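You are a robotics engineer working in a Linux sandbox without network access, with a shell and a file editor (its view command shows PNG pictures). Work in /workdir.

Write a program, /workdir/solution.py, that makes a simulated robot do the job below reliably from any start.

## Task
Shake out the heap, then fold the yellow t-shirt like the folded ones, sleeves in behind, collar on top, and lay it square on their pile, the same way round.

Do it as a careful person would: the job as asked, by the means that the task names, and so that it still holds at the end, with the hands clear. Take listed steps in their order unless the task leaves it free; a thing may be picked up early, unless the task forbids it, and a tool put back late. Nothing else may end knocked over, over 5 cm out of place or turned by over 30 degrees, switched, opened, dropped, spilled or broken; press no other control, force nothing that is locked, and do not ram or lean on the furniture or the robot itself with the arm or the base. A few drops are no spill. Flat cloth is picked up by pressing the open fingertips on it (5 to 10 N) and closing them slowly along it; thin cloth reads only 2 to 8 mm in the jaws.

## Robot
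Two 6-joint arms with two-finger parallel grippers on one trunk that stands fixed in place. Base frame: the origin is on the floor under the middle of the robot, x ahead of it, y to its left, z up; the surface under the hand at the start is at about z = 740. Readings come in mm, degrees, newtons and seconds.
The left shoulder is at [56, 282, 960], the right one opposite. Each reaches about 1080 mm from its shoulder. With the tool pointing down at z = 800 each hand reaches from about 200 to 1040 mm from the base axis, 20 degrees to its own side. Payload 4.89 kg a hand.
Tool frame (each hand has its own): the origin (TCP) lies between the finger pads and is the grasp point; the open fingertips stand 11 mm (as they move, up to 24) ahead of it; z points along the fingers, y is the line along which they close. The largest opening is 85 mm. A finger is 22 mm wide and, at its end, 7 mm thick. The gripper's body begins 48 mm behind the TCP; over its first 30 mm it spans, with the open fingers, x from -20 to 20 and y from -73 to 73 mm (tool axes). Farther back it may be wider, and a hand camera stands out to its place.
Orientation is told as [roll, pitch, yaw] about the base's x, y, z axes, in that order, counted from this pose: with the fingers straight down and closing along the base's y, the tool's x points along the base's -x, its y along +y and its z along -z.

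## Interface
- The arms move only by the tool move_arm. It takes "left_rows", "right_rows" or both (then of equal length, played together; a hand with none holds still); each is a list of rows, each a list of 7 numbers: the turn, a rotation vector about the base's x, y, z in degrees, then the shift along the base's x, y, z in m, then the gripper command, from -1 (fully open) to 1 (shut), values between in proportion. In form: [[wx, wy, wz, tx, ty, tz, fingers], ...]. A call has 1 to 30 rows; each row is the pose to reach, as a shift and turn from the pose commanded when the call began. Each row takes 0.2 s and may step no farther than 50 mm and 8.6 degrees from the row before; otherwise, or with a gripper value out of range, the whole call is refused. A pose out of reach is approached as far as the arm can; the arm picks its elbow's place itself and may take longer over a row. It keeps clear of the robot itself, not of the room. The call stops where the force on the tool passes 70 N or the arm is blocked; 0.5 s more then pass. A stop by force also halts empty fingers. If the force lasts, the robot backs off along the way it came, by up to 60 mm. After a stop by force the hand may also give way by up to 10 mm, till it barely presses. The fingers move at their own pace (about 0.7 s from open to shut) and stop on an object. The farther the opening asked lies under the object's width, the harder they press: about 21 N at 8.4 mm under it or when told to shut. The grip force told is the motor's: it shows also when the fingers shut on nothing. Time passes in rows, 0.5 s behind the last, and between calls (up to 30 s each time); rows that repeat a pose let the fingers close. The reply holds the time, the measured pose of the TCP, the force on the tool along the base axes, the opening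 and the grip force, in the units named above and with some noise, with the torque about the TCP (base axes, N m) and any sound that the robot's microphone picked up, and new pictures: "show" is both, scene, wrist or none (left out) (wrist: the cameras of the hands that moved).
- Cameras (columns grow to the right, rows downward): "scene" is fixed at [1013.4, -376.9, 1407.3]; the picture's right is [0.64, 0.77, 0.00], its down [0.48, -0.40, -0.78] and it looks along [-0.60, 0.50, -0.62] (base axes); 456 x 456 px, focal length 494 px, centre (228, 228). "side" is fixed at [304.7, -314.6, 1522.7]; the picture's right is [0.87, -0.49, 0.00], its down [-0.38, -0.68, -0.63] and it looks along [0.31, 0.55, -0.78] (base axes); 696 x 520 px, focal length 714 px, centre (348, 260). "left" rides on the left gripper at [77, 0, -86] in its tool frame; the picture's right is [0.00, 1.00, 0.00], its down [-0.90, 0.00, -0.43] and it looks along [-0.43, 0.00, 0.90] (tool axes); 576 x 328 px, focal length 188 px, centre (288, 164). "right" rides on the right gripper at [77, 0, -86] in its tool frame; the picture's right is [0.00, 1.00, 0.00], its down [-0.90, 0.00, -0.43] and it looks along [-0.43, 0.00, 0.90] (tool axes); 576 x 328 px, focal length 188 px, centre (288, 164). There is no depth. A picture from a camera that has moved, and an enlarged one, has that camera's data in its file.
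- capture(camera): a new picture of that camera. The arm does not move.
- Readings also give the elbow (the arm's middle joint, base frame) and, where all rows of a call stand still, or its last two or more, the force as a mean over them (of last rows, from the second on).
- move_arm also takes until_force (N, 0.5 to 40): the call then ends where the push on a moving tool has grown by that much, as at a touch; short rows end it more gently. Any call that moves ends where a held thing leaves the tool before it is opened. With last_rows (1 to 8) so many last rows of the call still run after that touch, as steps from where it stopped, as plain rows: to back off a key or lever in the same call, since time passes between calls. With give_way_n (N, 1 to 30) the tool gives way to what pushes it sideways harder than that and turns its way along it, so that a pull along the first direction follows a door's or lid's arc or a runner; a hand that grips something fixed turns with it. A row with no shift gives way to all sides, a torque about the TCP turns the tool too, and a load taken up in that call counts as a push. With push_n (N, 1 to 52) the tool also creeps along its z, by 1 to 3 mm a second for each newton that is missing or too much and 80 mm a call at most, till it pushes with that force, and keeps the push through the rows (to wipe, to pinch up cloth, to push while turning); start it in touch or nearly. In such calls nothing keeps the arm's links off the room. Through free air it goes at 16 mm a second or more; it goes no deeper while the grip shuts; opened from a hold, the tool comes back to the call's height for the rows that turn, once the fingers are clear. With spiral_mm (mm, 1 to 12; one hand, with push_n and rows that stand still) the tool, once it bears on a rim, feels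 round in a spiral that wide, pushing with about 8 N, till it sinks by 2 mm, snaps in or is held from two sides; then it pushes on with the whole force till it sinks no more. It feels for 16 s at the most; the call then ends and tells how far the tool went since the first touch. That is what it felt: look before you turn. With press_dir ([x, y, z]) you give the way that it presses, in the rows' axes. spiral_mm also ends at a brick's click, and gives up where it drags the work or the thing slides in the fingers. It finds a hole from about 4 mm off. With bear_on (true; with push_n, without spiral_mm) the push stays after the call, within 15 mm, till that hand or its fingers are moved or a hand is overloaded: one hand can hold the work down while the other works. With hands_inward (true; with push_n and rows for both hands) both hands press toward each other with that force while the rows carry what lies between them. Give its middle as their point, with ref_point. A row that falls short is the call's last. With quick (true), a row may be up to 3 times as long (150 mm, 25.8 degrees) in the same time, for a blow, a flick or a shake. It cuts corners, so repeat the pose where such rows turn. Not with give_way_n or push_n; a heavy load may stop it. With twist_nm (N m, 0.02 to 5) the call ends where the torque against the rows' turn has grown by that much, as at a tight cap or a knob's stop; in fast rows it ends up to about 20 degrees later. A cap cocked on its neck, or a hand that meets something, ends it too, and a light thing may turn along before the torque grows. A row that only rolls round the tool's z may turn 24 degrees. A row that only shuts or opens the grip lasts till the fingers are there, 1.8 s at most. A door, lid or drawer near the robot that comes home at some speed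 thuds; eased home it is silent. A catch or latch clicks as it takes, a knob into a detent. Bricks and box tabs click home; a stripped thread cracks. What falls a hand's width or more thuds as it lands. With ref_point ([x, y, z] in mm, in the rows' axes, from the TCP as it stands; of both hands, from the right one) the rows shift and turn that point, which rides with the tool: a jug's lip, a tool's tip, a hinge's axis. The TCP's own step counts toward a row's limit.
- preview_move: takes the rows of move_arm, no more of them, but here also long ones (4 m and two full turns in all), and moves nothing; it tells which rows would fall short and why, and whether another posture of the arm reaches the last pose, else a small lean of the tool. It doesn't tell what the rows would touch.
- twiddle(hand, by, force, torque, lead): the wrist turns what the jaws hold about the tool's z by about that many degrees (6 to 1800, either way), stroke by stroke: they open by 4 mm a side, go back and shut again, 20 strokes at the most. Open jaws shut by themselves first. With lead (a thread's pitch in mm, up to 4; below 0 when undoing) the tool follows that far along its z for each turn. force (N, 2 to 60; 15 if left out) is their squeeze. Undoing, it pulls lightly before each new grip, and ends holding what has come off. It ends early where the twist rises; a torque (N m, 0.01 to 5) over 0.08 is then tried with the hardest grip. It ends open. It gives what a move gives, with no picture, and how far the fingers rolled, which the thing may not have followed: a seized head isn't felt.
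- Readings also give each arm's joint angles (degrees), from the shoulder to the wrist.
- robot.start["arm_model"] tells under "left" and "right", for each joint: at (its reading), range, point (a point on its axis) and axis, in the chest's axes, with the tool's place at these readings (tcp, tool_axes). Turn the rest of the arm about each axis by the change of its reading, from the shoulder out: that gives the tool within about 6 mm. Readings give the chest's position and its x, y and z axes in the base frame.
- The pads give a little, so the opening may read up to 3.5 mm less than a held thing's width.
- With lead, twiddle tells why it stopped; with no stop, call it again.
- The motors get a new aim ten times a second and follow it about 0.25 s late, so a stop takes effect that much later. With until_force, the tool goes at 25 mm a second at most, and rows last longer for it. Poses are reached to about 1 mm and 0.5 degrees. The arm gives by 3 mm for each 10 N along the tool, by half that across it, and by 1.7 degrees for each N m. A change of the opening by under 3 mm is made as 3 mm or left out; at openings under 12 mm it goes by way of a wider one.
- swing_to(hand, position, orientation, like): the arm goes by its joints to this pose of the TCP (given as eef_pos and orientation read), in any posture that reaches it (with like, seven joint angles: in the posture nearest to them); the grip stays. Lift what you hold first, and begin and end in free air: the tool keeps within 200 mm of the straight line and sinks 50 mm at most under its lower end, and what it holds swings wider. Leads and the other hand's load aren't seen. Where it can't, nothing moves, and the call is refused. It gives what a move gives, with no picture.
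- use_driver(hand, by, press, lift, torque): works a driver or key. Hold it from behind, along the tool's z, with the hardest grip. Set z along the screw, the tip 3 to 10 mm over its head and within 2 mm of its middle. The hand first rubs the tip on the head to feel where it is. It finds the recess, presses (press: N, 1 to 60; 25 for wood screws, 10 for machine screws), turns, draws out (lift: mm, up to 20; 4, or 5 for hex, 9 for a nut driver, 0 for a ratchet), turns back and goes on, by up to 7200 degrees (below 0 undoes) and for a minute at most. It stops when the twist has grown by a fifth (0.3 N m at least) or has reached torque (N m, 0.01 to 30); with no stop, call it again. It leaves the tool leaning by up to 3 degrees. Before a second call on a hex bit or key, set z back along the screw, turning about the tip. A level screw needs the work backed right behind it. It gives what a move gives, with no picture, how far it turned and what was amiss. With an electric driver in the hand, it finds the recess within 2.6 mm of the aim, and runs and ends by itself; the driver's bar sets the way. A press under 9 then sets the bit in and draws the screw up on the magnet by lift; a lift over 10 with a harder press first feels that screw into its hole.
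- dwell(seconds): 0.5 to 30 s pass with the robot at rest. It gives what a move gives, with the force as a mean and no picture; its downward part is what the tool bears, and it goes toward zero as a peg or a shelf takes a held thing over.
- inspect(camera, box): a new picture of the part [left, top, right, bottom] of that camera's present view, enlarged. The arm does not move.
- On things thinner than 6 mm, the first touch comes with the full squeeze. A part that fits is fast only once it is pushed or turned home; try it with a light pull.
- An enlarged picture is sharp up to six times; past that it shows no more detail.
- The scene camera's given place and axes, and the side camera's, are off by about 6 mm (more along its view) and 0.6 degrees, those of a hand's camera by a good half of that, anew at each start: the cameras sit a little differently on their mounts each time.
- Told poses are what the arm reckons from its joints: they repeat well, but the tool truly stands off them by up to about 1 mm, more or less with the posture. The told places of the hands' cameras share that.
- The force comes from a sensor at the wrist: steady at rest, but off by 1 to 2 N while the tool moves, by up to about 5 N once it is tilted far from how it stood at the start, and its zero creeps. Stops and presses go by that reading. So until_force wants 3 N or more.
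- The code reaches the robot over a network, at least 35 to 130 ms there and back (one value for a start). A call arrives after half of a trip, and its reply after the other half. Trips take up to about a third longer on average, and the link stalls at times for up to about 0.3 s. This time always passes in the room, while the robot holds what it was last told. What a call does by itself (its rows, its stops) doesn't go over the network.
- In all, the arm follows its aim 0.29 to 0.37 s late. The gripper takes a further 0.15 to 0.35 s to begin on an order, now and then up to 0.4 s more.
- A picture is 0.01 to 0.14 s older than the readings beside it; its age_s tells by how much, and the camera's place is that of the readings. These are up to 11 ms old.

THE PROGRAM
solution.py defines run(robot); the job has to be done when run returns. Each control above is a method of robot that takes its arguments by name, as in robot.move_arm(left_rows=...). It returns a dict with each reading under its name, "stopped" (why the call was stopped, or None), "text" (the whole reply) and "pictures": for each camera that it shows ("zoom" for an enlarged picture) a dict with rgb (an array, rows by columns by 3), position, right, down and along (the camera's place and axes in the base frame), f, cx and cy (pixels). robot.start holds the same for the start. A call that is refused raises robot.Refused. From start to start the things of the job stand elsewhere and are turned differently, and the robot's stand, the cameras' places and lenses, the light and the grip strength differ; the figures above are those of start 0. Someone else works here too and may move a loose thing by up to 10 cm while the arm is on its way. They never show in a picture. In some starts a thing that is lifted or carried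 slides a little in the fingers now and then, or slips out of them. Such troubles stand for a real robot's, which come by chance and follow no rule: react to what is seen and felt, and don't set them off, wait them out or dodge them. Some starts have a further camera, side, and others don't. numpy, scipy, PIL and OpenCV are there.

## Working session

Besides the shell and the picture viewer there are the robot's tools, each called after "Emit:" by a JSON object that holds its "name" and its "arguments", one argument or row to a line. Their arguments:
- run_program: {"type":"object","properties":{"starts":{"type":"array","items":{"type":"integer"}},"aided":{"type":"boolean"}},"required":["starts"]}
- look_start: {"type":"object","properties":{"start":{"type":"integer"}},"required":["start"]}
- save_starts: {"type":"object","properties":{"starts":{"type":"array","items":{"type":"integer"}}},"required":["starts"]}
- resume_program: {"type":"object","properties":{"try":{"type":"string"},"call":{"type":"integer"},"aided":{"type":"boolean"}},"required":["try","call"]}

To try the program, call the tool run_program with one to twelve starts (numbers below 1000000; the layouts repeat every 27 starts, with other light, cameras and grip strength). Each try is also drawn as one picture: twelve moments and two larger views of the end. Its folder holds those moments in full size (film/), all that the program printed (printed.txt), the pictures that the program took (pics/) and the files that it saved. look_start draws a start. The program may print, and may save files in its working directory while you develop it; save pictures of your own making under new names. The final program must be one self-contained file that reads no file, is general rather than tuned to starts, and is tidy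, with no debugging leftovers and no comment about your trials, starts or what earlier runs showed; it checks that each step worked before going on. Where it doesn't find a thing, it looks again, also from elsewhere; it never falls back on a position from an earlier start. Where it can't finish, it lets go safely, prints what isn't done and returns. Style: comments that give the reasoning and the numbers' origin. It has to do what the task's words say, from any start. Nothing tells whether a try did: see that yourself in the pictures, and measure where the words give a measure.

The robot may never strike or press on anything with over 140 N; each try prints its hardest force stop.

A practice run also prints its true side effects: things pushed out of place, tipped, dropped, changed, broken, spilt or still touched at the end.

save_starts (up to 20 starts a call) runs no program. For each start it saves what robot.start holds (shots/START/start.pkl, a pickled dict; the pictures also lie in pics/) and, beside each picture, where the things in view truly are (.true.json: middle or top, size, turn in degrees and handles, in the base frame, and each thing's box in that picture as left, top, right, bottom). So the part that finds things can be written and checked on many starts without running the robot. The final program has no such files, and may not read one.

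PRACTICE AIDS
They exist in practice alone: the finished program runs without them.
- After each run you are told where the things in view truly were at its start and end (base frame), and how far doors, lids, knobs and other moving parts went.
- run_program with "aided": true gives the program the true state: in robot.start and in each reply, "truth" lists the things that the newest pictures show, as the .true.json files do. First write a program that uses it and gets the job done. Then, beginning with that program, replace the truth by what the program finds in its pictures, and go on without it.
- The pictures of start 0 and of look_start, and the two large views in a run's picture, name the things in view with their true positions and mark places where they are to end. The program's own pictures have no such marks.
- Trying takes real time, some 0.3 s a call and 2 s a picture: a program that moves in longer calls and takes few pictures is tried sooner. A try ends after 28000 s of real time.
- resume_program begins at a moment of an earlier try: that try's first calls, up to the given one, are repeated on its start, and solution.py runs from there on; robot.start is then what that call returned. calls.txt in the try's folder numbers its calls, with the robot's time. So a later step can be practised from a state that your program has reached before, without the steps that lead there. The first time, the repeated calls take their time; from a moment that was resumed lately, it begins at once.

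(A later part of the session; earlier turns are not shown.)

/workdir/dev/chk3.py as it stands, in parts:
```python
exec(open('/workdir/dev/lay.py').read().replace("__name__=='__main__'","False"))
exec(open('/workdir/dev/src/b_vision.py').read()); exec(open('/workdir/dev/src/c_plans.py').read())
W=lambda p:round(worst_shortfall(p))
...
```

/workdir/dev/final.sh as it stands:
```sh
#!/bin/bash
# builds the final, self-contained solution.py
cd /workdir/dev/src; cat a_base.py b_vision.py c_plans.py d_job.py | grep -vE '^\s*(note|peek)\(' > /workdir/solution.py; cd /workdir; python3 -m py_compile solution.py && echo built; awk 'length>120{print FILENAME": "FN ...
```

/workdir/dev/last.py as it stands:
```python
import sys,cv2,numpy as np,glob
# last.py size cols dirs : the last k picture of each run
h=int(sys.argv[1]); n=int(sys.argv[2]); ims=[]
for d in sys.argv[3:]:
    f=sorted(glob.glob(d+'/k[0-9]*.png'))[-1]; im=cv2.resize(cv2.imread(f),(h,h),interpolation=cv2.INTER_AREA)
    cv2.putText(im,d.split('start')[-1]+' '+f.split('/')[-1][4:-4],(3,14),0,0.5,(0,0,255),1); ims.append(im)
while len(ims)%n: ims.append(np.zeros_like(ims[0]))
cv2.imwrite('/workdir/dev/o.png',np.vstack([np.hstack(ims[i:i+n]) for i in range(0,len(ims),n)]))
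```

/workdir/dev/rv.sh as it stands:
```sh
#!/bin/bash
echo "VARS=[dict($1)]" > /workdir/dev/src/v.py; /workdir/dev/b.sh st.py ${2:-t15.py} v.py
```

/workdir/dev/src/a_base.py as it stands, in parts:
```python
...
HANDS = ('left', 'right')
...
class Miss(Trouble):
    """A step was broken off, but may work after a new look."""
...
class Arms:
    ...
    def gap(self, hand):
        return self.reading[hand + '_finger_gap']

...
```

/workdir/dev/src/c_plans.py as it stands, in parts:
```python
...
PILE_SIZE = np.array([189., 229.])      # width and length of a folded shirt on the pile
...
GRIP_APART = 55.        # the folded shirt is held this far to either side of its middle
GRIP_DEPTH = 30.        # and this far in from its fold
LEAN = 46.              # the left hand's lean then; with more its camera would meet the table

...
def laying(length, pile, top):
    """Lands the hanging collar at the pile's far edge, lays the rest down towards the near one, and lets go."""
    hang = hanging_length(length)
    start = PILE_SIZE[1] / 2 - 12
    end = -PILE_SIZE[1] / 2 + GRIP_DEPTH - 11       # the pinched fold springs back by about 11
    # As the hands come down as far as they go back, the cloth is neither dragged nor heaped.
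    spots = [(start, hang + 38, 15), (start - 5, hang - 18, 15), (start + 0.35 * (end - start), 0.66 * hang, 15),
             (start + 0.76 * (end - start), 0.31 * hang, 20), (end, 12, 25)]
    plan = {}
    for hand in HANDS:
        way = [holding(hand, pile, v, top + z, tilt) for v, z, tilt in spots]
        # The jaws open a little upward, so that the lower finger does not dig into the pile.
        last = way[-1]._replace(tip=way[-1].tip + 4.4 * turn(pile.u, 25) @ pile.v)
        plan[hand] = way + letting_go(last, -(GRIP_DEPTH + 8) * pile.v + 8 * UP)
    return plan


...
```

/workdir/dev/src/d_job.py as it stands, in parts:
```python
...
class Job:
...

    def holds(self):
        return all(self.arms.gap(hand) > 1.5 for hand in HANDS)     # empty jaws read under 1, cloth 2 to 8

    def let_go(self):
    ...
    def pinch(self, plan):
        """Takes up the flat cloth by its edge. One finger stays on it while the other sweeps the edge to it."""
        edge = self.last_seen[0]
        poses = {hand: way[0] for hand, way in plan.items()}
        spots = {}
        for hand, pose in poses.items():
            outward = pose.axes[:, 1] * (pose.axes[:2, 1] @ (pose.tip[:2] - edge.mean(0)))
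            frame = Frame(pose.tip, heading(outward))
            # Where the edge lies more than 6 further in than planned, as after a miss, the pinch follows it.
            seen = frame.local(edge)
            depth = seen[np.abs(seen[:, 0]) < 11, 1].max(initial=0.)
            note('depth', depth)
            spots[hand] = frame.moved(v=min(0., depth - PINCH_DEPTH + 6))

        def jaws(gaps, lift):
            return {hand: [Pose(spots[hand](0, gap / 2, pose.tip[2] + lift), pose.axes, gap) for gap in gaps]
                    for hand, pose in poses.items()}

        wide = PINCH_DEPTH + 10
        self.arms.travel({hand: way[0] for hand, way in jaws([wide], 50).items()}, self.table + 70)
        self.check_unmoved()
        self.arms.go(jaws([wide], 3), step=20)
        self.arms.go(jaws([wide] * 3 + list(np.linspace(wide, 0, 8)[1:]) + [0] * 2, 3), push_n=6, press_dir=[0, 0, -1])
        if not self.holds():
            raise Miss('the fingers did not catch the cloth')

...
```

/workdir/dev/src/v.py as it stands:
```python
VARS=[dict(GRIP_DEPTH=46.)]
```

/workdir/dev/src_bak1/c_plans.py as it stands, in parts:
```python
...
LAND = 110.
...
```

Emit:
{"name": "resume_program", "arguments": {
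  "try": "runs/043_start2707",
  "call": 73,
  "aided": true
}}

```text
start 2707: the program ran to its end; ended at 181 s after 13 calls; force stops 0; side effects: none; picture: runs/049_start2707/film.png
truly, at the start (base frame, mm): yellow t-shirt middle [627.0, -6.0, 742.0], its own corners (two of the hem, then the upper outer ends) [[588.0, -289.0, 742.0], [347.0, -59.0, 742.0], [524.0, 251.0, 743.0], [889.0, -98.0, 743.0]], the middle of its top edge [767.0, 140.0, 742.0], 100% lying open; folded green t-shirt middle [777.0, -338.0, 771.0], turned -44.0 degrees; folded blue t-shirt middle [791.0, -336.0, 750.0], turned -47.0 degrees
truly, at the end (base frame, mm): yellow t-shirt middle [761.0, -349.0, 796.0], its own corners (two of the hem, then the upper outer ends) [[800.0, -280.0, 786.0], [844.0, -320.0, 786.0], [759.0, -285.0, 802.0], [834.0, -328.0, 791.0]], the middle of its top edge [842.0, -268.0, 783.0], 27% lying open; folded green t-shirt middle [777.0, -338.0, 771.0], turned -44.0 degrees; folded blue t-shirt middle [791.0, -336.0, 750.0], turned -47.0 degrees
L0 232 gaps (7.3, 7.9) (6.8, 7.7) (6.8, 7.3) Fz 5.6 6.8
hang   166.9 hem [-19, 89, 75] [22, 92, 77] slv [-50, 113, 132] [46, 98, 121] neck [-6, 112, 40]
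RES L 235 w [171. 201.] b 1 u -105 92 v -129/-127 110 yaw 3 hem [-23, 58] [36, 59] slv [-50, 26] [34, 46] neck [-1, 95]
```

Emit:
{"name": "resume_program", "arguments": {
  "try": "runs/043_start2709",
  "call": 78,
  "aided": true
}}

```text
start 2709: the program ran to its end; ended at 194 s after 13 calls; force stops 0; side effects: kid pile was pushed out of place; picture: runs/050_start2709/film.png
truly, at the start (base frame, mm): yellow t-shirt middle [622.0, -125.0, 742.0], its own corners (two of the hem, then the upper outer ends) [[556.0, -403.0, 742.0], [338.0, -152.0, 742.0], [543.0, 140.0, 743.0], [873.0, -241.0, 742.0]], the middle of its top edge [775.0, 8.0, 742.0], 100% lying open; folded green t-shirt middle [850.0, -467.0, 771.0], turned -51.0 degrees; folded blue t-shirt middle [867.0, -471.0, 750.0], turned -54.0 degrees
truly, at the end (base frame, mm): yellow t-shirt middle [752.0, -381.0, 799.0], its own corners (two of the hem, then the upper outer ends) [[785.0, -298.0, 785.0], [824.0, -355.0, 791.0], [751.0, -309.0, 809.0], [814.0, -386.0, 802.0]], the middle of its top edge [847.0, -303.0, 784.0], 27% lying open; folded green t-shirt middle [760.0, -369.0, 771.0], turned -47.0 degrees; folded blue t-shirt middle [774.0, -372.0, 750.0], turned -48.0 degrees
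L0 232 gaps (8.2, 8.2) (7.5, 7.5) (7.5, 7.5) Fz 2.2 6.2
hang   181.7 hem [-31, 90, 72] [32, 94, 79] slv [-54, 117, 129] [49, 97, 134] neck [4, 119, 39]
RES L 245 w [177. 174.] b 2 u -86 93 v -124/-120 125 yaw 0 hem [-35, 68] [34, 57] slv [-50, 36] [49, 28] neck [12, 109]
```

Emit:
{"name": "resume_program", "arguments": {
  "try": "runs/043_start2702",
  "call": 80,
  "aided": true
}}

```text
start 2702: the program ran to its end; ended at 206 s after 13 calls; force stops 0; side effects: kid pile was pushed out of place; picture: runs/051_start2702/film.png
truly, at the start (base frame, mm): yellow t-shirt middle [574.0, -29.0, 742.0], its own corners (two of the hem, then the upper outer ends) [[562.0, -314.0, 742.0], [300.0, -109.0, 742.0], [446.0, 217.0, 743.0], [843.0, -94.0, 743.0]], the middle of its top edge [699.0, 131.0, 742.0], 100% lying open; folded green t-shirt middle [793.0, -417.0, 771.0], turned -30.0 degrees; folded blue t-shirt middle [801.0, -407.0, 750.0], turned -33.0 degrees
truly, at the end (base frame, mm): yellow t-shirt middle [687.0, -318.0, 797.0], its own corners (two of the hem, then the upper outer ends) [[682.0, -243.0, 783.0], [738.0, -280.0, 787.0], [679.0, -247.0, 813.0], [733.0, -282.0, 798.0]], the middle of its top edge [758.0, -226.0, 783.0], 27% lying open; folded green t-shirt middle [686.0, -312.0, 771.0], turned -28.0 degrees; folded blue t-shirt middle [697.0, -307.0, 750.0], turned -29.0 degrees
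L0 240 gaps (6.8, 8.1) (6.8, 7.2) (6.4, 7.2) Fz 7.1 7.0
hang   192.8 hem [-31, 92, 82] [27, 90, 93] slv [-39, 118, 123] [33, 106, 116] neck [16, 124, 41]
RES L 232 w [168. 197.] b 7 u -87 105 v -117/-114 122 yaw -4 hem [-34, 62] [32, 54] slv [-35, 57] [29, 50] neck [26, 111]
```

Emit:
{"name": "resume_program", "arguments": {
  "try": "runs/043_start2705",
  "call": 78,
  "aided": true
}}

```text
start 2705: the program ran to its end; ended at 203 s after 13 calls; force stops 0; side effects: kid pile was pushed out of place; picture: runs/052_start2705/film.png
truly, at the start (base frame, mm): yellow t-shirt middle [631.0, 20.0, 742.0], its own corners (two of the hem, then the upper outer ends) [[607.0, -264.0, 742.0], [354.0, -48.0, 742.0], [513.0, 271.0, 743.0], [897.0, -57.0, 743.0]], the middle of its top edge [762.0, 174.0, 742.0], 100% lying open; folded green t-shirt middle [876.0, -352.0, 771.0], turned -45.0 degrees; folded blue t-shirt middle [890.0, -350.0, 750.0], turned -47.0 degrees
truly, at the end (base frame, mm): yellow t-shirt middle [810.0, -304.0, 796.0], its own corners (two of the hem, then the upper outer ends) [[831.0, -217.0, 790.0], [877.0, -262.0, 793.0], [810.0, -230.0, 799.0], [868.0, -305.0, 797.0]], the middle of its top edge [888.0, -232.0, 785.0], 26% lying open; folded green t-shirt middle [811.0, -296.0, 771.0], turned -41.0 degrees; folded blue t-shirt middle [824.0, -291.0, 750.0], turned -43.0 degrees
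L0 232 gaps (7.6, 8.4) (7.2, 7.9) (6.8, 7.9) Fz 5.7 5.9
hang   189.1 hem [-32, 93, 69] [22, 96, 73] slv [-50, 113, 118] [55, 98, 132] neck [6, 113, 38]
RES L 232 w [171. 186.] b 4 u -86 102 v -116/-115 119 yaw -3 hem [-37, 73] [27, 69] slv [-45, 50] [48, 30] neck [16, 99]
```

Emit:
{"name": "resume_program", "arguments": {
  "try": "runs/043_start2703",
  "call": 78,
  "aided": true
}}

```text
start 2703: the program ran to its end; ended at 192 s after 13 calls; force stops 0; side effects: kid pile was pushed out of place; picture: runs/053_start2703/film.png
truly, at the start (base frame, mm): yellow t-shirt middle [643.0, 23.0, 742.0], its own corners (two of the hem, then the upper outer ends) [[591.0, -257.0, 742.0], [361.0, -16.0, 742.0], [552.0, 285.0, 743.0], [900.0, -80.0, 743.0]], the middle of its top edge [790.0, 163.0, 742.0], 100% lying open; folded green t-shirt middle [796.0, -370.0, 771.0], turned -42.0 degrees; folded blue t-shirt middle [809.0, -365.0, 750.0], turned -44.0 degrees
truly, at the end (base frame, mm): yellow t-shirt middle [745.0, -341.0, 797.0], its own corners (two of the hem, then the upper outer ends) [[772.0, -267.0, 790.0], [821.0, -303.0, 786.0], [757.0, -263.0, 799.0], [796.0, -339.0, 800.0]], the middle of its top edge [813.0, -256.0, 786.0], 27% lying open; folded green t-shirt middle [755.0, -335.0, 771.0], turned -39.0 degrees; folded blue t-shirt middle [767.0, -329.0, 750.0], turned -40.0 degrees
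L0 233 gaps (8.4, 7.9) (7.9, 7.9) (7.9, 7.7) Fz 4.5 6.6
hang   179.4 hem [-23, 94, 79] [18, 101, 75] slv [-49, 109, 121] [43, 102, 133] neck [-8, 119, 36]
RES L 232 w [171. 193.] b 2 u -98 93 v -120/-118 117 yaw 2 hem [-29, 63] [32, 65] slv [-43, 57] [34, 21] neck [-3, 97]
```

```bash
cd /workdir; python3 dev/last.py 380 3 runs/04[89]_* runs/05[0-3]_*
```

```text
(no output)
```

View /workdir/dev/o.png

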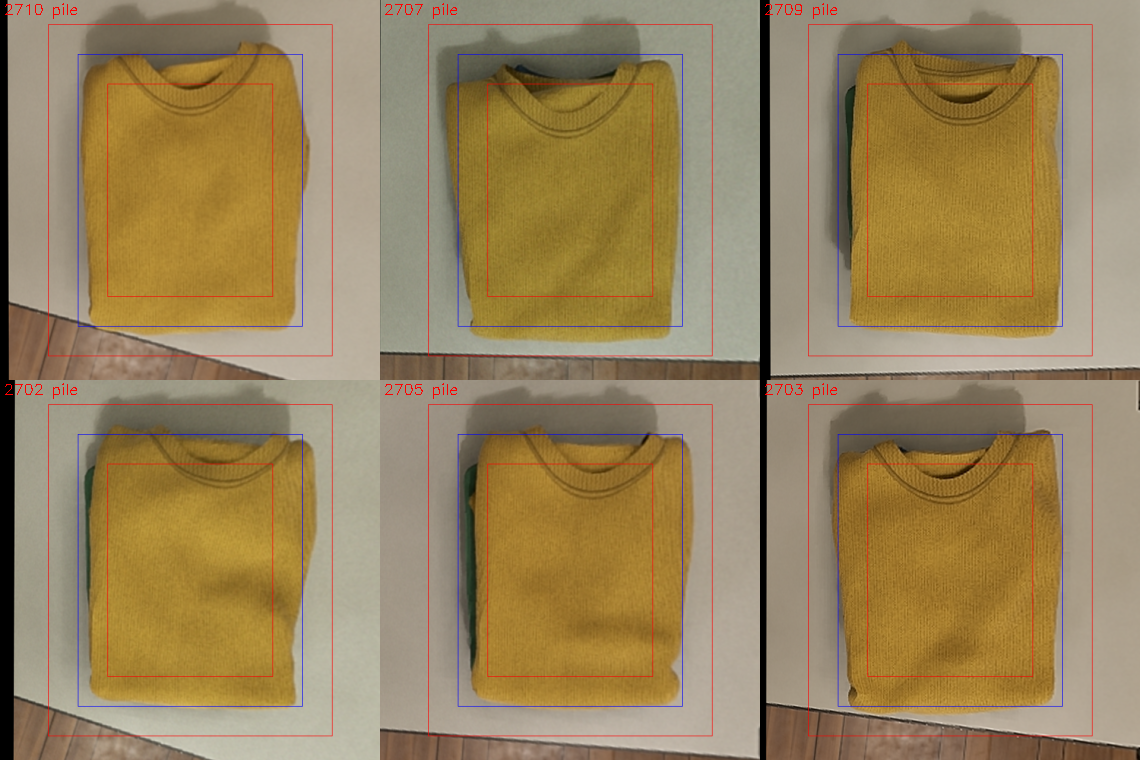

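```bash
cd /workdir; python3 - <<'E'
p='dev/src/c_plans.py'
s=open(p).read()
s=s.replace("    start = PILE_SIZE[1] / 2 - 12\n","    start = PILE_SIZE[1] / 2 + LAND\n")
s=s.replace("GRIP_DEPTH - 11       # the","GRIP_DEPTH - BACK       # the")
s=s.replace("LEAN = 46. ","LAND = -12.\nBACK = 11.\nLEAN = 46. ")
open(p,'w').write(s)
E
dev/rv.sh GRIP_DEPTH=46.,LAND=2.,BACK=9.
```

```text
built
```

Emit:
{"name": "resume_program", "arguments": {
  "try": "runs/043_start2703",
  "call": 78,
  "aided": true
}}

```text
start 2703: the program ran to its end; ended at 194 s after 13 calls; force stops 0; side effects: kid pile was pushed out of place; picture: runs/054_start2703/film.png
truly, at the start (base frame, mm): yellow t-shirt middle [643.0, 23.0, 742.0], its own corners (two of the hem, then the upper outer ends) [[591.0, -257.0, 742.0], [361.0, -16.0, 742.0], [552.0, 285.0, 743.0], [900.0, -80.0, 743.0]], the middle of its top edge [790.0, 163.0, 742.0], 100% lying open; folded green t-shirt middle [796.0, -370.0, 771.0], turned -42.0 degrees; folded blue t-shirt middle [809.0, -365.0, 750.0], turned -44.0 degrees
truly, at the end (base frame, mm): yellow t-shirt middle [751.0, -335.0, 795.0], its own corners (two of the hem, then the upper outer ends) [[778.0, -264.0, 790.0], [829.0, -301.0, 786.0], [753.0, -264.0, 799.0], [801.0, -343.0, 804.0]], the middle of its top edge [825.0, -239.0, 772.0], 28% lying open; folded green t-shirt middle [755.0, -335.0, 771.0], turned -39.0 degrees; folded blue t-shirt middle [767.0, -329.0, 750.0], turned -40.0 degrees
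L0 233 gaps (7.9, 7.9) (7.7, 7.7) (7.7, 7.7) Fz 5.5 6.8
hang   180.4 hem [-25, 108, 79] [20, 112, 75] slv [-48, 126, 120] [44, 115, 132] neck [-8, 130, 36]
RES L 226 w [170. 190.] b 4 u -94 94 v -110/-109 117 yaw 1 hem [-26, 69] [37, 71] slv [-46, 53] [41, 21] neck [-5, 117]
```

Emit:
{"name": "resume_program", "arguments": {
  "try": "runs/043_start2705",
  "call": 78,
  "aided": true
}}

```text
start 2705: the program ran to its end; ended at 201 s after 13 calls; force stops 0; side effects: kid pile was pushed out of place; picture: runs/055_start2705/film.png
truly, at the start (base frame, mm): yellow t-shirt middle [631.0, 20.0, 742.0], its own corners (two of the hem, then the upper outer ends) [[607.0, -264.0, 742.0], [354.0, -48.0, 742.0], [513.0, 271.0, 743.0], [897.0, -57.0, 743.0]], the middle of its top edge [762.0, 174.0, 742.0], 100% lying open; folded green t-shirt middle [876.0, -352.0, 771.0], turned -45.0 degrees; folded blue t-shirt middle [890.0, -350.0, 750.0], turned -47.0 degrees
truly, at the end (base frame, mm): yellow t-shirt middle [807.0, -301.0, 796.0], its own corners (two of the hem, then the upper outer ends) [[837.0, -206.0, 785.0], [867.0, -268.0, 801.0], [803.0, -228.0, 804.0], [860.0, -302.0, 797.0]], the middle of its top edge [889.0, -209.0, 779.0], 27% lying open; folded green t-shirt middle [811.0, -296.0, 771.0], turned -41.0 degrees; folded blue t-shirt middle [824.0, -291.0, 750.0], turned -43.0 degrees
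L0 232 gaps (7.9, 8.4) (7.2, 7.9) (7.2, 7.9) Fz 5.7 6.3
hang   188.2 hem [-33, 108, 69] [19, 109, 74] slv [-55, 126, 121] [50, 113, 135] neck [-2, 123, 41]
RES L 236 w [172. 182.] b 2 u -88 92 v -113/-112 123 yaw 1 hem [-40, 86] [23, 58] slv [-52, 47] [40, 28] neck [2, 117]
```

Emit:
{"name": "resume_program", "arguments": {
  "try": "runs/043_start2702",
  "call": 80,
  "aided": true
}}

```text
start 2702: the program ran to its end; ended at 205 s after 13 calls; force stops 0; side effects: kid pile was pushed out of place; picture: runs/056_start2702/film.png
truly, at the start (base frame, mm): yellow t-shirt middle [574.0, -29.0, 742.0], its own corners (two of the hem, then the upper outer ends) [[562.0, -314.0, 742.0], [300.0, -109.0, 742.0], [446.0, 217.0, 743.0], [843.0, -94.0, 743.0]], the middle of its top edge [699.0, 131.0, 742.0], 100% lying open; folded green t-shirt middle [793.0, -417.0, 771.0], turned -30.0 degrees; folded blue t-shirt middle [801.0, -407.0, 750.0], turned -33.0 degrees
truly, at the end (base frame, mm): yellow t-shirt middle [686.0, -325.0, 795.0], its own corners (two of the hem, then the upper outer ends) [[697.0, -248.0, 785.0], [752.0, -286.0, 789.0], [676.0, -251.0, 807.0], [725.0, -293.0, 788.0]], the middle of its top edge [755.0, -216.0, 779.0], 29% lying open; folded green t-shirt middle [686.0, -312.0, 771.0], turned -28.0 degrees; folded blue t-shirt middle [697.0, -307.0, 750.0], turned -29.0 degrees
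L0 240 gaps (8.1, 8.5) (7.5, 8.1) (7.2, 8.1) Fz 7.7 5.4
hang   192.5 hem [-16, 105, 86] [36, 106, 94] slv [-35, 127, 125] [35, 117, 132] neck [18, 125, 48]
RES L 243 w [171. 199.] b 4 u -86 108 v -127/-121 126 yaw -4 hem [-19, 64] [48, 55] slv [-36, 52] [27, 36] neck [19, 118]
```

Emit:
{"name": "resume_program", "arguments": {
  "try": "runs/043_start2709",
  "call": 78,
  "aided": true
}}

```text
start 2709: the program ran to its end; ended at 194 s after 13 calls; force stops 0; side effects: kid pile was pushed out of place; picture: runs/057_start2709/film.png
truly, at the start (base frame, mm): yellow t-shirt middle [622.0, -125.0, 742.0], its own corners (two of the hem, then the upper outer ends) [[556.0, -403.0, 742.0], [338.0, -152.0, 742.0], [543.0, 140.0, 743.0], [873.0, -241.0, 742.0]], the middle of its top edge [775.0, 8.0, 742.0], 100% lying open; folded green t-shirt middle [850.0, -467.0, 771.0], turned -51.0 degrees; folded blue t-shirt middle [867.0, -471.0, 750.0], turned -54.0 degrees
truly, at the end (base frame, mm): yellow t-shirt middle [756.0, -378.0, 796.0], its own corners (two of the hem, then the upper outer ends) [[794.0, -297.0, 790.0], [822.0, -351.0, 787.0], [754.0, -308.0, 811.0], [807.0, -391.0, 796.0]], the middle of its top edge [853.0, -297.0, 779.0], 28% lying open; folded green t-shirt middle [760.0, -370.0, 771.0], turned -47.0 degrees; folded blue t-shirt middle [774.0, -372.0, 750.0], turned -48.0 degrees
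L0 231 gaps (7.5, 8.2) (7.1, 7.5) (7.1, 7.5) Fz 2.0 6.8
hang   181.6 hem [-31, 102, 72] [23, 109, 79] slv [-53, 133, 129] [48, 111, 136] neck [3, 133, 40]
RES L 237 w [174. 187.] b 2 u -85 101 v -118/-114 124 yaw -2 hem [-29, 75] [29, 58] slv [-49, 39] [48, 19] neck [12, 118]
```

Emit:
{"name": "resume_program", "arguments": {
  "try": "runs/043_start2707",
  "call": 73,
  "aided": true
}}

```text
start 2707: the program ran to its end; ended at 178 s after 13 calls; force stops 0; side effects: none; picture: runs/058_start2707/film.png
truly, at the start (base frame, mm): yellow t-shirt middle [627.0, -6.0, 742.0], its own corners (two of the hem, then the upper outer ends) [[588.0, -289.0, 742.0], [347.0, -59.0, 742.0], [524.0, 251.0, 743.0], [889.0, -98.0, 743.0]], the middle of its top edge [767.0, 140.0, 742.0], 100% lying open; folded green t-shirt middle [777.0, -338.0, 771.0], turned -44.0 degrees; folded blue t-shirt middle [791.0, -336.0, 750.0], turned -47.0 degrees
truly, at the end (base frame, mm): yellow t-shirt middle [773.0, -340.0, 795.0], its own corners (two of the hem, then the upper outer ends) [[817.0, -265.0, 785.0], [854.0, -307.0, 786.0], [772.0, -275.0, 802.0], [837.0, -333.0, 792.0]], the middle of its top edge [858.0, -249.0, 773.0], 29% lying open; folded green t-shirt middle [777.0, -338.0, 771.0], turned -44.0 degrees; folded blue t-shirt middle [791.0, -336.0, 750.0], turned -47.0 degrees
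L0 232 gaps (7.7, 7.9) (7.3, 7.7) (6.8, 7.3) Fz 7.1 6.9
hang   166.0 hem [-17, 105, 74] [22, 108, 77] slv [-48, 125, 131] [47, 114, 121] neck [-3, 126, 40]
RES L 238 w [172. 197.] b 1 u -100 95 v -116/-115 124 yaw 1 hem [-21, 80] [34, 75] slv [-47, 42] [40, 45] neck [-3, 120]
```

Emit:
{"name": "resume_program", "arguments": {
  "try": "runs/043_start2710",
  "call": 78,
  "aided": true
}}

```text
start 2710: the program ran to its end; ended at 199 s after 13 calls; force stops 0; side effects: kid pile was pushed out of place; picture: runs/059_start2710/film.png
truly, at the start (base frame, mm): yellow t-shirt middle [611.0, 7.0, 742.0], its own corners (two of the hem, then the upper outer ends) [[583.0, -277.0, 742.0], [333.0, -57.0, 742.0], [497.0, 260.0, 743.0], [876.0, -73.0, 743.0]], the middle of its top edge [745.0, 160.0, 742.0], 100% lying open; folded green t-shirt middle [831.0, -405.0, 771.0], turned -33.0 degrees; folded blue t-shirt middle [840.0, -395.0, 750.0], turned -35.0 degrees
truly, at the end (base frame, mm): yellow t-shirt middle [724.0, -306.0, 796.0], its own corners (two of the hem, then the upper outer ends) [[735.0, -236.0, 786.0], [812.0, -268.0, 786.0], [712.0, -222.0, 799.0], [782.0, -300.0, 799.0]], the middle of its top edge [775.0, -194.0, 768.0], 28% lying open; folded green t-shirt middle [725.0, -304.0, 771.0], turned -30.0 degrees; folded blue t-shirt middle [734.0, -298.0, 750.0], turned -31.0 degrees
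L0 235 gaps (6.5, 6.5) (6.0, 6.0) (6.0, 6.0) Fz 3.9 5.4
hang   186.7 hem [-20, 103, 82] [42, 106, 75] slv [-46, 133, 106] [46, 116, 129] neck [-9, 132, 33]
RES L 232 w [167. 192.] b 2 u -92 97 v -112/-110 122 yaw -1 hem [-24, 65] [59, 74] slv [-51, 66] [48, 32] neck [-10, 121]
```

```bash
cd /workdir; python3 dev/last.py 380 3 $(ls -d runs/* | tail -6)
```

```text
(no output)
```

View /workdir/dev/o.png

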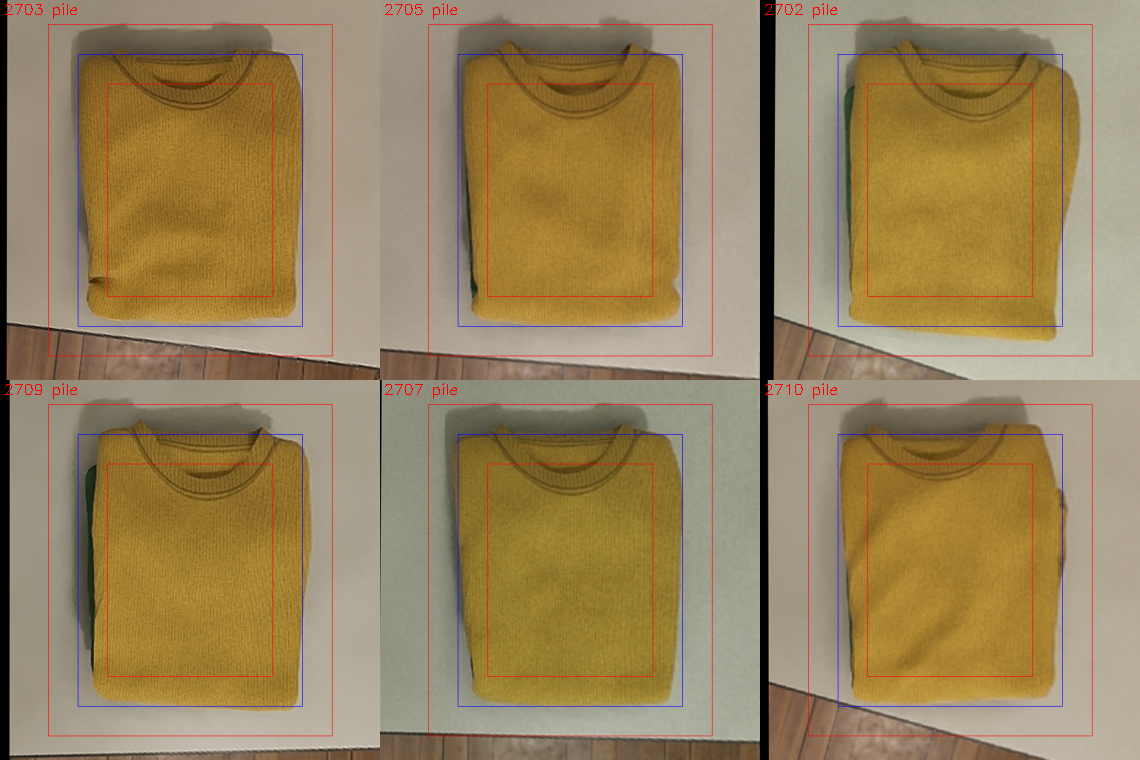

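```bash
cd /workdir; python3 - <<'E'
p='dev/src/c_plans.py'
s=open(p).read()
s=s.replace("LAND = -12.\nBACK = 11.\n","")
s=s.replace("    start = PILE_SIZE[1] / 2 + LAND\n","    start = PILE_SIZE[1] / 2 + 2        # the collar just passes the edge; on top of the pile it would buckle\n")
s=s.replace("GRIP_DEPTH - BACK       # the","GRIP_DEPTH - 12       # the").replace("springs back by about 11","springs back by about 12")
s=s.replace("GRIP_DEPTH = 30.        # and this far in from its fold\n","GRIP_DEPTH = 46.        # and this far in from its fold: the flaps turn 15 inside it, and open if not held\n")
open(p,'w').write(s)
p='dev/src/d_job.py'
s=open(p).read()
s=s.replace("""    def holds(self):
        return all(self.arms.gap(hand) > 1.5 for hand in HANDS)     # empty jaws read under 1, cloth 2 to 8
""","""    def holds(self, least=1.5):
        return all(self.arms.gap(hand) > least for hand in HANDS)       # empty jaws read under 1, cloth 2 to 8
""")
s=s.replace("""        if not self.holds():
            raise Miss('the fingers did not catch the fold')""","""        if not self.holds(4.):      # with the flaps in them the jaws read 6 to 8, without 2 to 3
            raise Miss('the fingers did not catch all layers of the fold')""")
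open(p,'w').write(s)
E
cat dev/chk3.py | head -30; python3 dev/chk3.py 2>&1 | tail -30; dev/final.sh
```

```text
exec(open('/workdir/dev/lay.py').read().replace("__name__=='__main__'","False"))
exec(open('/workdir/dev/src/b_vision.py').read()); exec(open('/workdir/dev/src/c_plans.py').read())
W=lambda p:round(worst_shortfall(p))
for n,(S,P) in L.items():
    if P is None: print(n,'none'); continue
    T=740
    sh=[W(p) for p in shaking(S,T)]
    S=S.moved(v=-10)
    d=least_shift([side_fold(S,-1,T),side_fold(S.moved(u=35),1,T)],-S.u,190); S2=S.moved(u=-d)
    hf=hem_fold(Shape(S2,443,None,0,0),T); d2=least_shift([hf],-S.v,100)
    M=S2.moved(v=443-115-d2); ang=wrap(P.yaw-M.yaw-90)-90; tu=M.moved(yaw=ang)
    tw=Frame(tu.origin,heading(ARM_BASE['right']-tu.origin)).v
    B=Shape(tu.moved(v=-115),230,None,0,0); pl=lifting(B,T); d3=least_shift([shifted(pl,-30*tw)],tw,200)
    la=laying(229,P,781); aside=min(wrap(heading(ARM_BASE['left']-P.origin)-P.yaw),90); tp=P.moved(yaw=aside).v; d4=least_shift([la],tp,300)
    print(n,round(S.yaw),round(P.yaw),'shake',sh,'drag',d,d2,'turn',round(ang),d3,M.local(M.origin+d3*tw).round(),W(shifted(pl,d3*tw)),W(shifted(putting_back(B,T),d3*tw)),'pull',round(aside),d4,d4 and [round(shortfall("right",p)) for p in pushing(P,P.origin+(d4+30)*tp,T)])
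0 44 56 shake [-167, -167, -167] drag 60.0 0.0 turn -168 0.0 [0. 0.] -103 -77 pull 74 75.0 [-164, -169, -266, -247, -236]
1 42 58 shake [-121, -121, -121] drag 55.0 0.0 turn -164 0.0 [0. 0.] -41 -12 pull 75 45.0 [-137, -142, -218, -199, -189]
2 52 60 shake [-148, -148, -148] drag 40.0 0.0 turn -172 0.0 [0. 0.] -98 -71 pull 71 120.0 [-133, -138, -266, -248, -237]
3 44 48 shake [-84, -84, -84] drag 70.0 0.0 turn -176 15.0 [ -0. -15.] -31 0 pull 85 15.0 [-126, -131, -188, -168, -158]
4 46 46 shake [-119, -119, -119] drag 130.0 0.0 turn -180 0.0 [0. 0.] -90 -61 pull 85 85.0 [-112, -117, -224, -205, -195]
5 50 45 shake [-85, -85, -85] drag 60.0 0.0 turn -185 0.0 [0. 0.] -37 -5 pull 90 60.0 [-39, -44, -130, -111, -101]
6 44 52 shake [-94, -94, -94] drag 110.0 0.0 turn -172 0.0 [0. 0.] -41 -11 pull 84 95.0 [-25, -29, -144, -125, -115]
7 46 46 shake [-105, -105, -105] drag 75.0 0.0 turn -180 0.0 [0. 0.] -53 -22 pull 87 0.0 0.0
8 45 41 shake [-96, -96, -96] drag 110.0 0.0 turn -184 0.0 [0. 0.] -53 -22 pull 90 95.0 [-20, -25, -129, -112, -102]
9 41 39 shake [-161, -161, -161] drag 145.0 0.0 turn -182 0.0 [0. 0.] -130 -101 pull 90 95.0 [-64, -69, -181, -162, -152]
10 49 57 shake [-108, -108, -108] drag 50.0 0.0 turn -172 0.0 [0. 0.] -48 -19 pull 76 110.0 [-93, -98, -220, -202, -192]
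11 46 48 shake [-121, -121, -121] drag 70.0 0.0 turn -178 0.0 [0. 0.] -67 -37 pull 86 0.0 0.0
12 44 31 shake [-82, -82, -82] drag 125.0 0.0 turn -193 0.0 [0. 0.] -51 -20 pull 90 90.0 [-47, -53, -125, -113, -104]
13 50 42 shake [-88, -88, -88] drag 50.0 0.0 turn -188 0.0 [0. 0.] -40 -9 pull 90 40.0 [-80, -85, -160, -140, -130]
14 50 65 shake [-136, -136, -136] drag 80.0 0.0 turn -165 0.0 [0. 0.] -95 -70 pull 66 160.0 [-127, -131, -286, -269, -258]
15 44 54 shake [-112, -112, -112] drag 145.0 0.0 turn -170 0.0 [0. 0.] -76 -47 pull 77 180.0 [-61, -65, -242, -223, -213]
16 41 44 shake [-125, -125, -125] drag 145.0 0.0 turn -177 0.0 [0. 0.] -83 -53 pull 88 145.0 [-30, -35, -190, -170, -160]
17 44 46 shake [-96, -96, -96] drag 120.0 0.0 turn -178 0.0 [0. 0.] -50 -19 pull 86 100.0 [-73, -78, -197, -177, -167]
18 42 55 shake [-158, -158, -158] drag 140.0 0.0 turn -167 0.0 [0. 0.] -116 -90 pull 76 215.0 [-38, -42, -245, -226, -216]
19 38 34 shake [-134, -134, -134] drag 55.0 0.0 turn -184 0.0 [0. 0.] -63 -32 pull 90 25.0 [-138, -144, -200, -183, -173]
20 44 48 shake [-85, -85, -85] drag 40.0 5.0 turn -176 15.0 [ -0. -15.] -30 1 pull 87 25.0 [-74, -79, -144, -124, -114]
21 46 38 shake [-191, -191, -191] drag 45.0 0.0 turn -188 0.0 [0. 0.] -147 -120 pull 90 5.0 [-154, -159, -208, -189, -179]
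22 49 46 shake [-74, -74, -74] drag 65.0 0.0 turn -183 10.0 [ -1. -10.] -33 -2 pull 90 0.0 0.0
23 none
24 47 68 shake [-137, -137, -137] drag 90.0 0.0 turn -159 0.0 [0. 0.] -84 -60 pull 63 180.0 [-116, -121, -290, -272, -262]
25 47 22 shake [-127, -127, -127] drag 95.0 0.0 turn -205 0.0 [0. 0.] -113 -86 pull 90 110.0 [-84, -89, -149, -142, -133]
26 47 48 shake [-130, -130, -130] drag 30.0 0.0 turn -179 0.0 [0. 0.] -65 -35 pull 85 0.0 0.0
built
```

Emit:
{"name": "run_program", "arguments": {
  "starts": [2712,2713,2714,2715,2716,2717,2718,2719,2720,2721,2722,2723]
}}

```text
start 2712: the program ran to its end; ended at 214 s after 98 calls; force stops 0; side effects: none; picture: runs/060_start2712/film.png
truly, at the start (base frame, mm): yellow t-shirt middle [671.0, -33.0, 742.0], its own corners (two of the hem, then the upper outer ends) [[621.0, -314.0, 742.0], [389.0, -75.0, 742.0], [578.0, 228.0, 743.0], [929.0, -135.0, 743.0]], the middle of its top edge [817.0, 108.0, 742.0], 100% lying open; folded green t-shirt middle [882.0, -359.0, 771.0], turned -59.0 degrees; folded blue t-shirt middle [896.0, -362.0, 750.0], turned -61.0 degrees
truly, at the end (base frame, mm): yellow t-shirt middle [856.0, -374.0, 795.0], its own corners (two of the hem, then the upper outer ends) [[915.0, -319.0, 785.0], [932.0, -358.0, 786.0], [886.0, -310.0, 805.0], [913.0, -369.0, 791.0]], the middle of its top edge [968.0, -325.0, 783.0], 28% lying open; folded green t-shirt middle [876.0, -356.0, 771.0], turned -61.0 degrees; folded blue t-shirt middle [889.0, -359.0, 750.0], turned -61.0 degrees
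Measured: the shirt lies within 18 mm of the edges of the pile, 10 mm of its size and 1 degrees of its direction, and sticks out by 2 mm
Done: the shirt lies folded on the pile.

start 2713: the program ran to its end; ended at 209 s after 95 calls; force stops 0; side effects: none; picture: runs/060_start2713/film.png
truly, at the start (base frame, mm): yellow t-shirt middle [623.0, 27.0, 742.0], its own corners (two of the hem, then the upper outer ends) [[599.0, -258.0, 742.0], [346.0, -42.0, 742.0], [505.0, 277.0, 743.0], [889.0, -50.0, 743.0]], the middle of its top edge [754.0, 181.0, 742.0], 100% lying open; folded green t-shirt middle [837.0, -404.0, 771.0], turned -48.0 degrees; folded blue t-shirt middle [852.0, -406.0, 750.0], turned -51.0 degrees
truly, at the end (base frame, mm): yellow t-shirt middle [821.0, -414.0, 796.0], its own corners (two of the hem, then the upper outer ends) [[864.0, -358.0, 785.0], [899.0, -393.0, 785.0], [823.0, -344.0, 803.0], [893.0, -420.0, 802.0]], the middle of its top edge [915.0, -326.0, 782.0], 28% lying open; folded green t-shirt middle [831.0, -406.0, 771.0], turned -50.0 degrees; folded blue t-shirt middle [845.0, -406.0, 750.0], turned -50.0 degrees
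Measured: the shirt lies within 12 mm of the edges of the pile, 17 mm of its size and 1 degrees of its direction, and sticks out by 3 mm
Done: the shirt lies folded on the pile.

start 2714: the program ran to its end; ended at 204 s after 95 calls; force stops 0; side effects: none; picture: runs/060_start2714/film.png
truly, at the start (base frame, mm): yellow t-shirt middle [605.0, -57.0, 742.0], its own corners (two of the hem, then the upper outer ends) [[586.0, -342.0, 742.0], [329.0, -130.0, 742.0], [484.0, 192.0, 743.0], [873.0, -130.0, 743.0]], the middle of its top edge [734.0, 99.0, 742.0], 100% lying open; folded green t-shirt middle [798.0, -428.0, 771.0], turned -25.0 degrees; folded blue t-shirt middle [808.0, -420.0, 750.0], turned -28.0 degrees
truly, at the end (base frame, mm): yellow t-shirt middle [798.0, -425.0, 796.0], its own corners (two of the hem, then the upper outer ends) [[816.0, -347.0, 786.0], [850.0, -378.0, 785.0], [781.0, -351.0, 799.0], [860.0, -402.0, 792.0]], the middle of its top edge [858.0, -309.0, 783.0], 29% lying open; folded green t-shirt middle [802.0, -410.0, 771.0], turned -27.0 degrees; folded blue t-shirt middle [811.0, -402.0, 750.0], turned -28.0 degrees
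Measured: the shirt lies within 11 mm of the edges of the pile, 19 mm of its size and 1 degrees of its direction, and sticks out by 2 mm
Done: the shirt lies folded on the pile.

start 2715: the program ran to its end; ended at 220 s after 95 calls; force stops 0; side effects: none; picture: runs/060_start2715/film.png
truly, at the start (base frame, mm): yellow t-shirt middle [658.0, -86.0, 742.0], its own corners (two of the hem, then the upper outer ends) [[608.0, -367.0, 742.0], [376.0, -129.0, 742.0], [564.0, 174.0, 743.0], [916.0, -187.0, 743.0]], the middle of its top edge [803.0, 55.0, 742.0], 100% lying open; folded green t-shirt middle [856.0, -486.0, 771.0], turned -36.0 degrees; folded blue t-shirt middle [865.0, -477.0, 750.0], turned -38.0 degrees
truly, at the end (base frame, mm): yellow t-shirt middle [850.0, -478.0, 797.0], its own corners (two of the hem, then the upper outer ends) [[865.0, -411.0, 787.0], [916.0, -445.0, 786.0], [854.0, -404.0, 797.0], [911.0, -462.0, 791.0]], the middle of its top edge [917.0, -379.0, 784.0], 28% lying open; folded green t-shirt middle [860.0, -471.0, 771.0], turned -37.0 degrees; folded blue t-shirt middle [867.0, -462.0, 750.0], turned -37.0 degrees
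Measured: the shirt lies within 11 mm of the edges of the pile, 12 mm of its size and 3 degrees of its direction, and sticks out by 5 mm
Done: the shirt lies folded on the pile.

start 2716: the program ran to its end; ended at 215 s after 95 calls; force stops 0; side effects: none; picture: runs/060_start2716/film.png
truly, at the start (base frame, mm): yellow t-shirt middle [650.0, -88.0, 742.0], its own corners (two of the hem, then the upper outer ends) [[585.0, -366.0, 742.0], [366.0, -115.0, 742.0], [570.0, 177.0, 743.0], [902.0, -202.0, 743.0]], the middle of its top edge [802.0, 46.0, 742.0], 100% lying open; folded green t-shirt middle [880.0, -489.0, 771.0], turned -46.0 degrees; folded blue t-shirt middle [895.0, -488.0, 750.0], turned -49.0 degrees
truly, at the end (base frame, mm): yellow t-shirt middle [868.0, -496.0, 795.0], its own corners (two of the hem, then the upper outer ends) [[896.0, -441.0, 788.0], [945.0, -490.0, 785.0], [889.0, -423.0, 799.0], [936.0, -485.0, 797.0]], the middle of its top edge [969.0, -409.0, 775.0], 30% lying open; folded green t-shirt middle [877.0, -486.0, 771.0], turned -49.0 degrees; folded blue t-shirt middle [890.0, -485.0, 750.0], turned -49.0 degrees
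Measured: the shirt lies within 12 mm of the edges of the pile, 22 mm of its size and 1 degrees of its direction, and sticks out by 4 mm
Done: the shirt lies folded on the pile.

start 2717: the program ran to its end; ended at 211 s after 95 calls; force stops 0; side effects: none; picture: runs/060_start2717/film.png
truly, at the start (base frame, mm): yellow t-shirt middle [659.0, -41.0, 742.0], its own corners (two of the hem, then the upper outer ends) [[607.0, -322.0, 742.0], [377.0, -81.0, 742.0], [567.0, 220.0, 743.0], [917.0, -144.0, 743.0]], the middle of its top edge [806.0, 99.0, 742.0], 100% lying open; folded green t-shirt middle [844.0, -445.0, 771.0], turned -44.0 degrees; folded blue t-shirt middle [857.0, -443.0, 750.0], turned -47.0 degrees
truly, at the end (base frame, mm): yellow t-shirt middle [832.0, -452.0, 795.0], its own corners (two of the hem, then the upper outer ends) [[868.0, -385.0, 785.0], [897.0, -424.0, 786.0], [846.0, -375.0, 797.0], [895.0, -460.0, 796.0]], the middle of its top edge [928.0, -364.0, 775.0], 28% lying open; folded green t-shirt middle [839.0, -443.0, 771.0], turned -46.0 degrees; folded blue t-shirt middle [850.0, -441.0, 750.0], turned -46.0 degrees
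Measured: the shirt lies within 12 mm of the edges of the pile, 18 mm of its size and 0 degrees of its direction, and sticks out by 2 mm
Done: the shirt lies folded on the pile.

start 2718: the program ran to its end; ended at 213 s after 95 calls; force stops 0; side effects: none; picture: runs/060_start2718/film.png
truly, at the start (base frame, mm): yellow t-shirt middle [620.0, -117.0, 742.0], its own corners (two of the hem, then the upper outer ends) [[560.0, -397.0, 742.0], [336.0, -150.0, 742.0], [535.0, 146.0, 743.0], [874.0, -227.0, 743.0]], the middle of its top edge [770.0, 19.0, 742.0], 100% lying open; folded green t-shirt middle [876.0, -505.0, 771.0], turned -35.0 degrees; folded blue t-shirt middle [885.0, -495.0, 750.0], turned -38.0 degrees
truly, at the end (base frame, mm): yellow t-shirt middle [875.0, -504.0, 795.0], its own corners (two of the hem, then the upper outer ends) [[891.0, -426.0, 793.0], [935.0, -481.0, 798.0], [886.0, -430.0, 803.0], [939.0, -495.0, 794.0]], the middle of its top edge [961.0, -408.0, 783.0], 29% lying open; folded green t-shirt middle [880.0, -490.0, 771.0], turned -38.0 degrees; folded blue t-shirt middle [887.0, -481.0, 750.0], turned -38.0 degrees
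Measured: the shirt lies within 12 mm of the edges of the pile, 22 mm of its size and 1 degrees of its direction, and sticks out by 2 mm
Done: the shirt lies folded on the pile.

start 2719: the program ran to its end; ended at 212 s after 95 calls; force stops 0; side effects: none; picture: runs/060_start2719/film.png
truly, at the start (base frame, mm): yellow t-shirt middle [608.0, 2.0, 742.0], its own corners (two of the hem, then the upper outer ends) [[530.0, -273.0, 742.0], [323.0, -12.0, 742.0], [541.0, 271.0, 743.0], [855.0, -124.0, 743.0]], the middle of its top edge [767.0, 128.0, 742.0], 100% lying open; folded green t-shirt middle [786.0, -419.0, 771.0], turned -56.0 degrees; folded blue t-shirt middle [801.0, -423.0, 750.0], turned -59.0 degrees
truly, at the end (base frame, mm): yellow t-shirt middle [773.0, -423.0, 795.0], its own corners (two of the hem, then the upper outer ends) [[828.0, -353.0, 786.0], [866.0, -414.0, 785.0], [780.0, -365.0, 802.0], [833.0, -435.0, 794.0]], the middle of its top edge [877.0, -366.0, 783.0], 28% lying open; folded green t-shirt middle [779.0, -419.0, 771.0], turned -58.0 degrees; folded blue t-shirt middle [793.0, -422.0, 750.0], turned -58.0 degrees
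Measured: the shirt lies within 5 mm of the edges of the pile, 3 mm of its size and 2 degrees of its direction, and sticks out by 2 mm
Done: the shirt lies folded on the pile.

start 2720: the program ran to its end; ended at 212 s after 97 calls; force stops 0; side effects: none; picture: runs/060_start2720/film.png
truly, at the start (base frame, mm): yellow t-shirt middle [625.0, 52.0, 742.0], its own corners (two of the hem, then the upper outer ends) [[576.0, -229.0, 742.0], [343.0, 10.0, 742.0], [531.0, 313.0, 743.0], [884.0, -48.0, 743.0]], the middle of its top edge [770.0, 194.0, 742.0], 100% lying open; folded green t-shirt middle [843.0, -354.0, 771.0], turned -42.0 degrees; folded blue t-shirt middle [856.0, -349.0, 750.0], turned -45.0 degrees
truly, at the end (base frame, mm): yellow t-shirt middle [833.0, -357.0, 795.0], its own corners (two of the hem, then the upper outer ends) [[864.0, -285.0, 786.0], [901.0, -335.0, 787.0], [834.0, -288.0, 800.0], [896.0, -357.0, 791.0]], the middle of its top edge [921.0, -266.0, 766.0], 29% lying open; folded green t-shirt middle [836.0, -355.0, 771.0], turned -44.0 degrees; folded blue t-shirt middle [849.0, -349.0, 750.0], turned -44.0 degrees
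Measured: the shirt lies within 13 mm of the edges of the pile, 10 mm of its size and 1 degrees of its direction, and sticks out by 1 mm
Done: the shirt lies folded on the pile.

start 2721: the program ran to its end; ended at 185 s after 87 calls; force stops 0; side effects: none; picture: runs/060_start2721/film.png
truly, at the start (base frame, mm): yellow t-shirt middle [550.0, -62.0, 742.0], its own corners (two of the hem, then the upper outer ends) [[510.0, -345.0, 742.0], [270.0, -114.0, 742.0], [447.0, 195.0, 743.0], [812.0, -154.0, 743.0]], the middle of its top edge [690.0, 84.0, 742.0], 100% lying open; folded green t-shirt middle [767.0, -416.0, 771.0], turned -52.0 degrees; folded blue t-shirt middle [784.0, -421.0, 750.0], turned -54.0 degrees
truly, at the end (base frame, mm): yellow t-shirt middle [764.0, -423.0, 796.0], its own corners (two of the hem, then the upper outer ends) [[809.0, -362.0, 789.0], [823.0, -393.0, 783.0], [771.0, -361.0, 801.0], [832.0, -435.0, 801.0]], the middle of its top edge [865.0, -353.0, 780.0], 28% lying open; folded green t-shirt middle [767.0, -417.0, 771.0], turned -52.0 degrees; folded blue t-shirt middle [784.0, -421.0, 750.0], turned -54.0 degrees
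Measured: the shirt lies within 6 mm of the edges of the pile, 2 mm of its size and 2 degrees of its direction, and sticks out by 5 mm
Done: the shirt lies folded on the pile.

start 2722: the program ran to its end; ended at 183 s after 89 calls; force stops 0; side effects: none; picture: runs/060_start2722/film.png
truly, at the start (base frame, mm): yellow t-shirt middle [641.0, 28.0, 742.0], its own corners (two of the hem, then the upper outer ends) [[613.0, -256.0, 742.0], [363.0, -36.0, 742.0], [527.0, 281.0, 743.0], [907.0, -53.0, 743.0]], the middle of its top edge [775.0, 180.0, 742.0], 100% lying open; folded green t-shirt middle [823.0, -303.0, 771.0], turned -44.0 degrees; folded blue t-shirt middle [836.0, -301.0, 750.0], turned -47.0 degrees
truly, at the end (base frame, mm): yellow t-shirt middle [817.0, -308.0, 795.0], its own corners (two of the hem, then the upper outer ends) [[850.0, -231.0, 784.0], [877.0, -271.0, 788.0], [819.0, -233.0, 799.0], [881.0, -298.0, 800.0]], the middle of its top edge [904.0, -216.0, 777.0], 28% lying open; folded green t-shirt middle [823.0, -303.0, 771.0], turned -44.0 degrees; folded blue t-shirt middle [836.0, -301.0, 750.0], turned -47.0 degrees
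Measured: the shirt lies within 9 mm of the edges of the pile, 13 mm of its size and 1 degrees of its direction, and sticks out by 2 mm
Done: the shirt lies folded on the pile.

start 2723: the program ran to its end; ended at 212 s after 95 calls; force stops 0; side effects: none; picture: runs/060_start2723/film.png
truly, at the start (base frame, mm): yellow t-shirt middle [635.0, -120.0, 742.0], its own corners (two of the hem, then the upper outer ends) [[574.0, -399.0, 742.0], [351.0, -151.0, 742.0], [551.0, 144.0, 743.0], [889.0, -230.0, 743.0]], the middle of its top edge [785.0, 16.0, 742.0], 100% lying open; folded green t-shirt middle [877.0, -498.0, 771.0], turned -33.0 degrees; folded blue t-shirt middle [886.0, -487.0, 750.0], turned -35.0 degrees
truly, at the end (base frame, mm): yellow t-shirt middle [886.0, -486.0, 795.0], its own corners (two of the hem, then the upper outer ends) [[892.0, -424.0, 792.0], [936.0, -446.0, 785.0], [883.0, -408.0, 798.0], [960.0, -474.0, 798.0]], the middle of its top edge [956.0, -384.0, 766.0], 28% lying open; folded green t-shirt middle [884.0, -482.0, 771.0], turned -35.0 degrees; folded blue t-shirt middle [891.0, -472.0, 750.0], turned -35.0 degrees
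Measured: the shirt lies within 12 mm of the edges of the pile, 10 mm of its size and 0 degrees of its direction, and sticks out by 2 mm
Done: the shirt lies folded on the pile.
```

```bash
cd /workdir; python3 dev/tv.py 250 b2,home 6 $(ls -d runs/* | tail -12)
```

```text
(no output)
```

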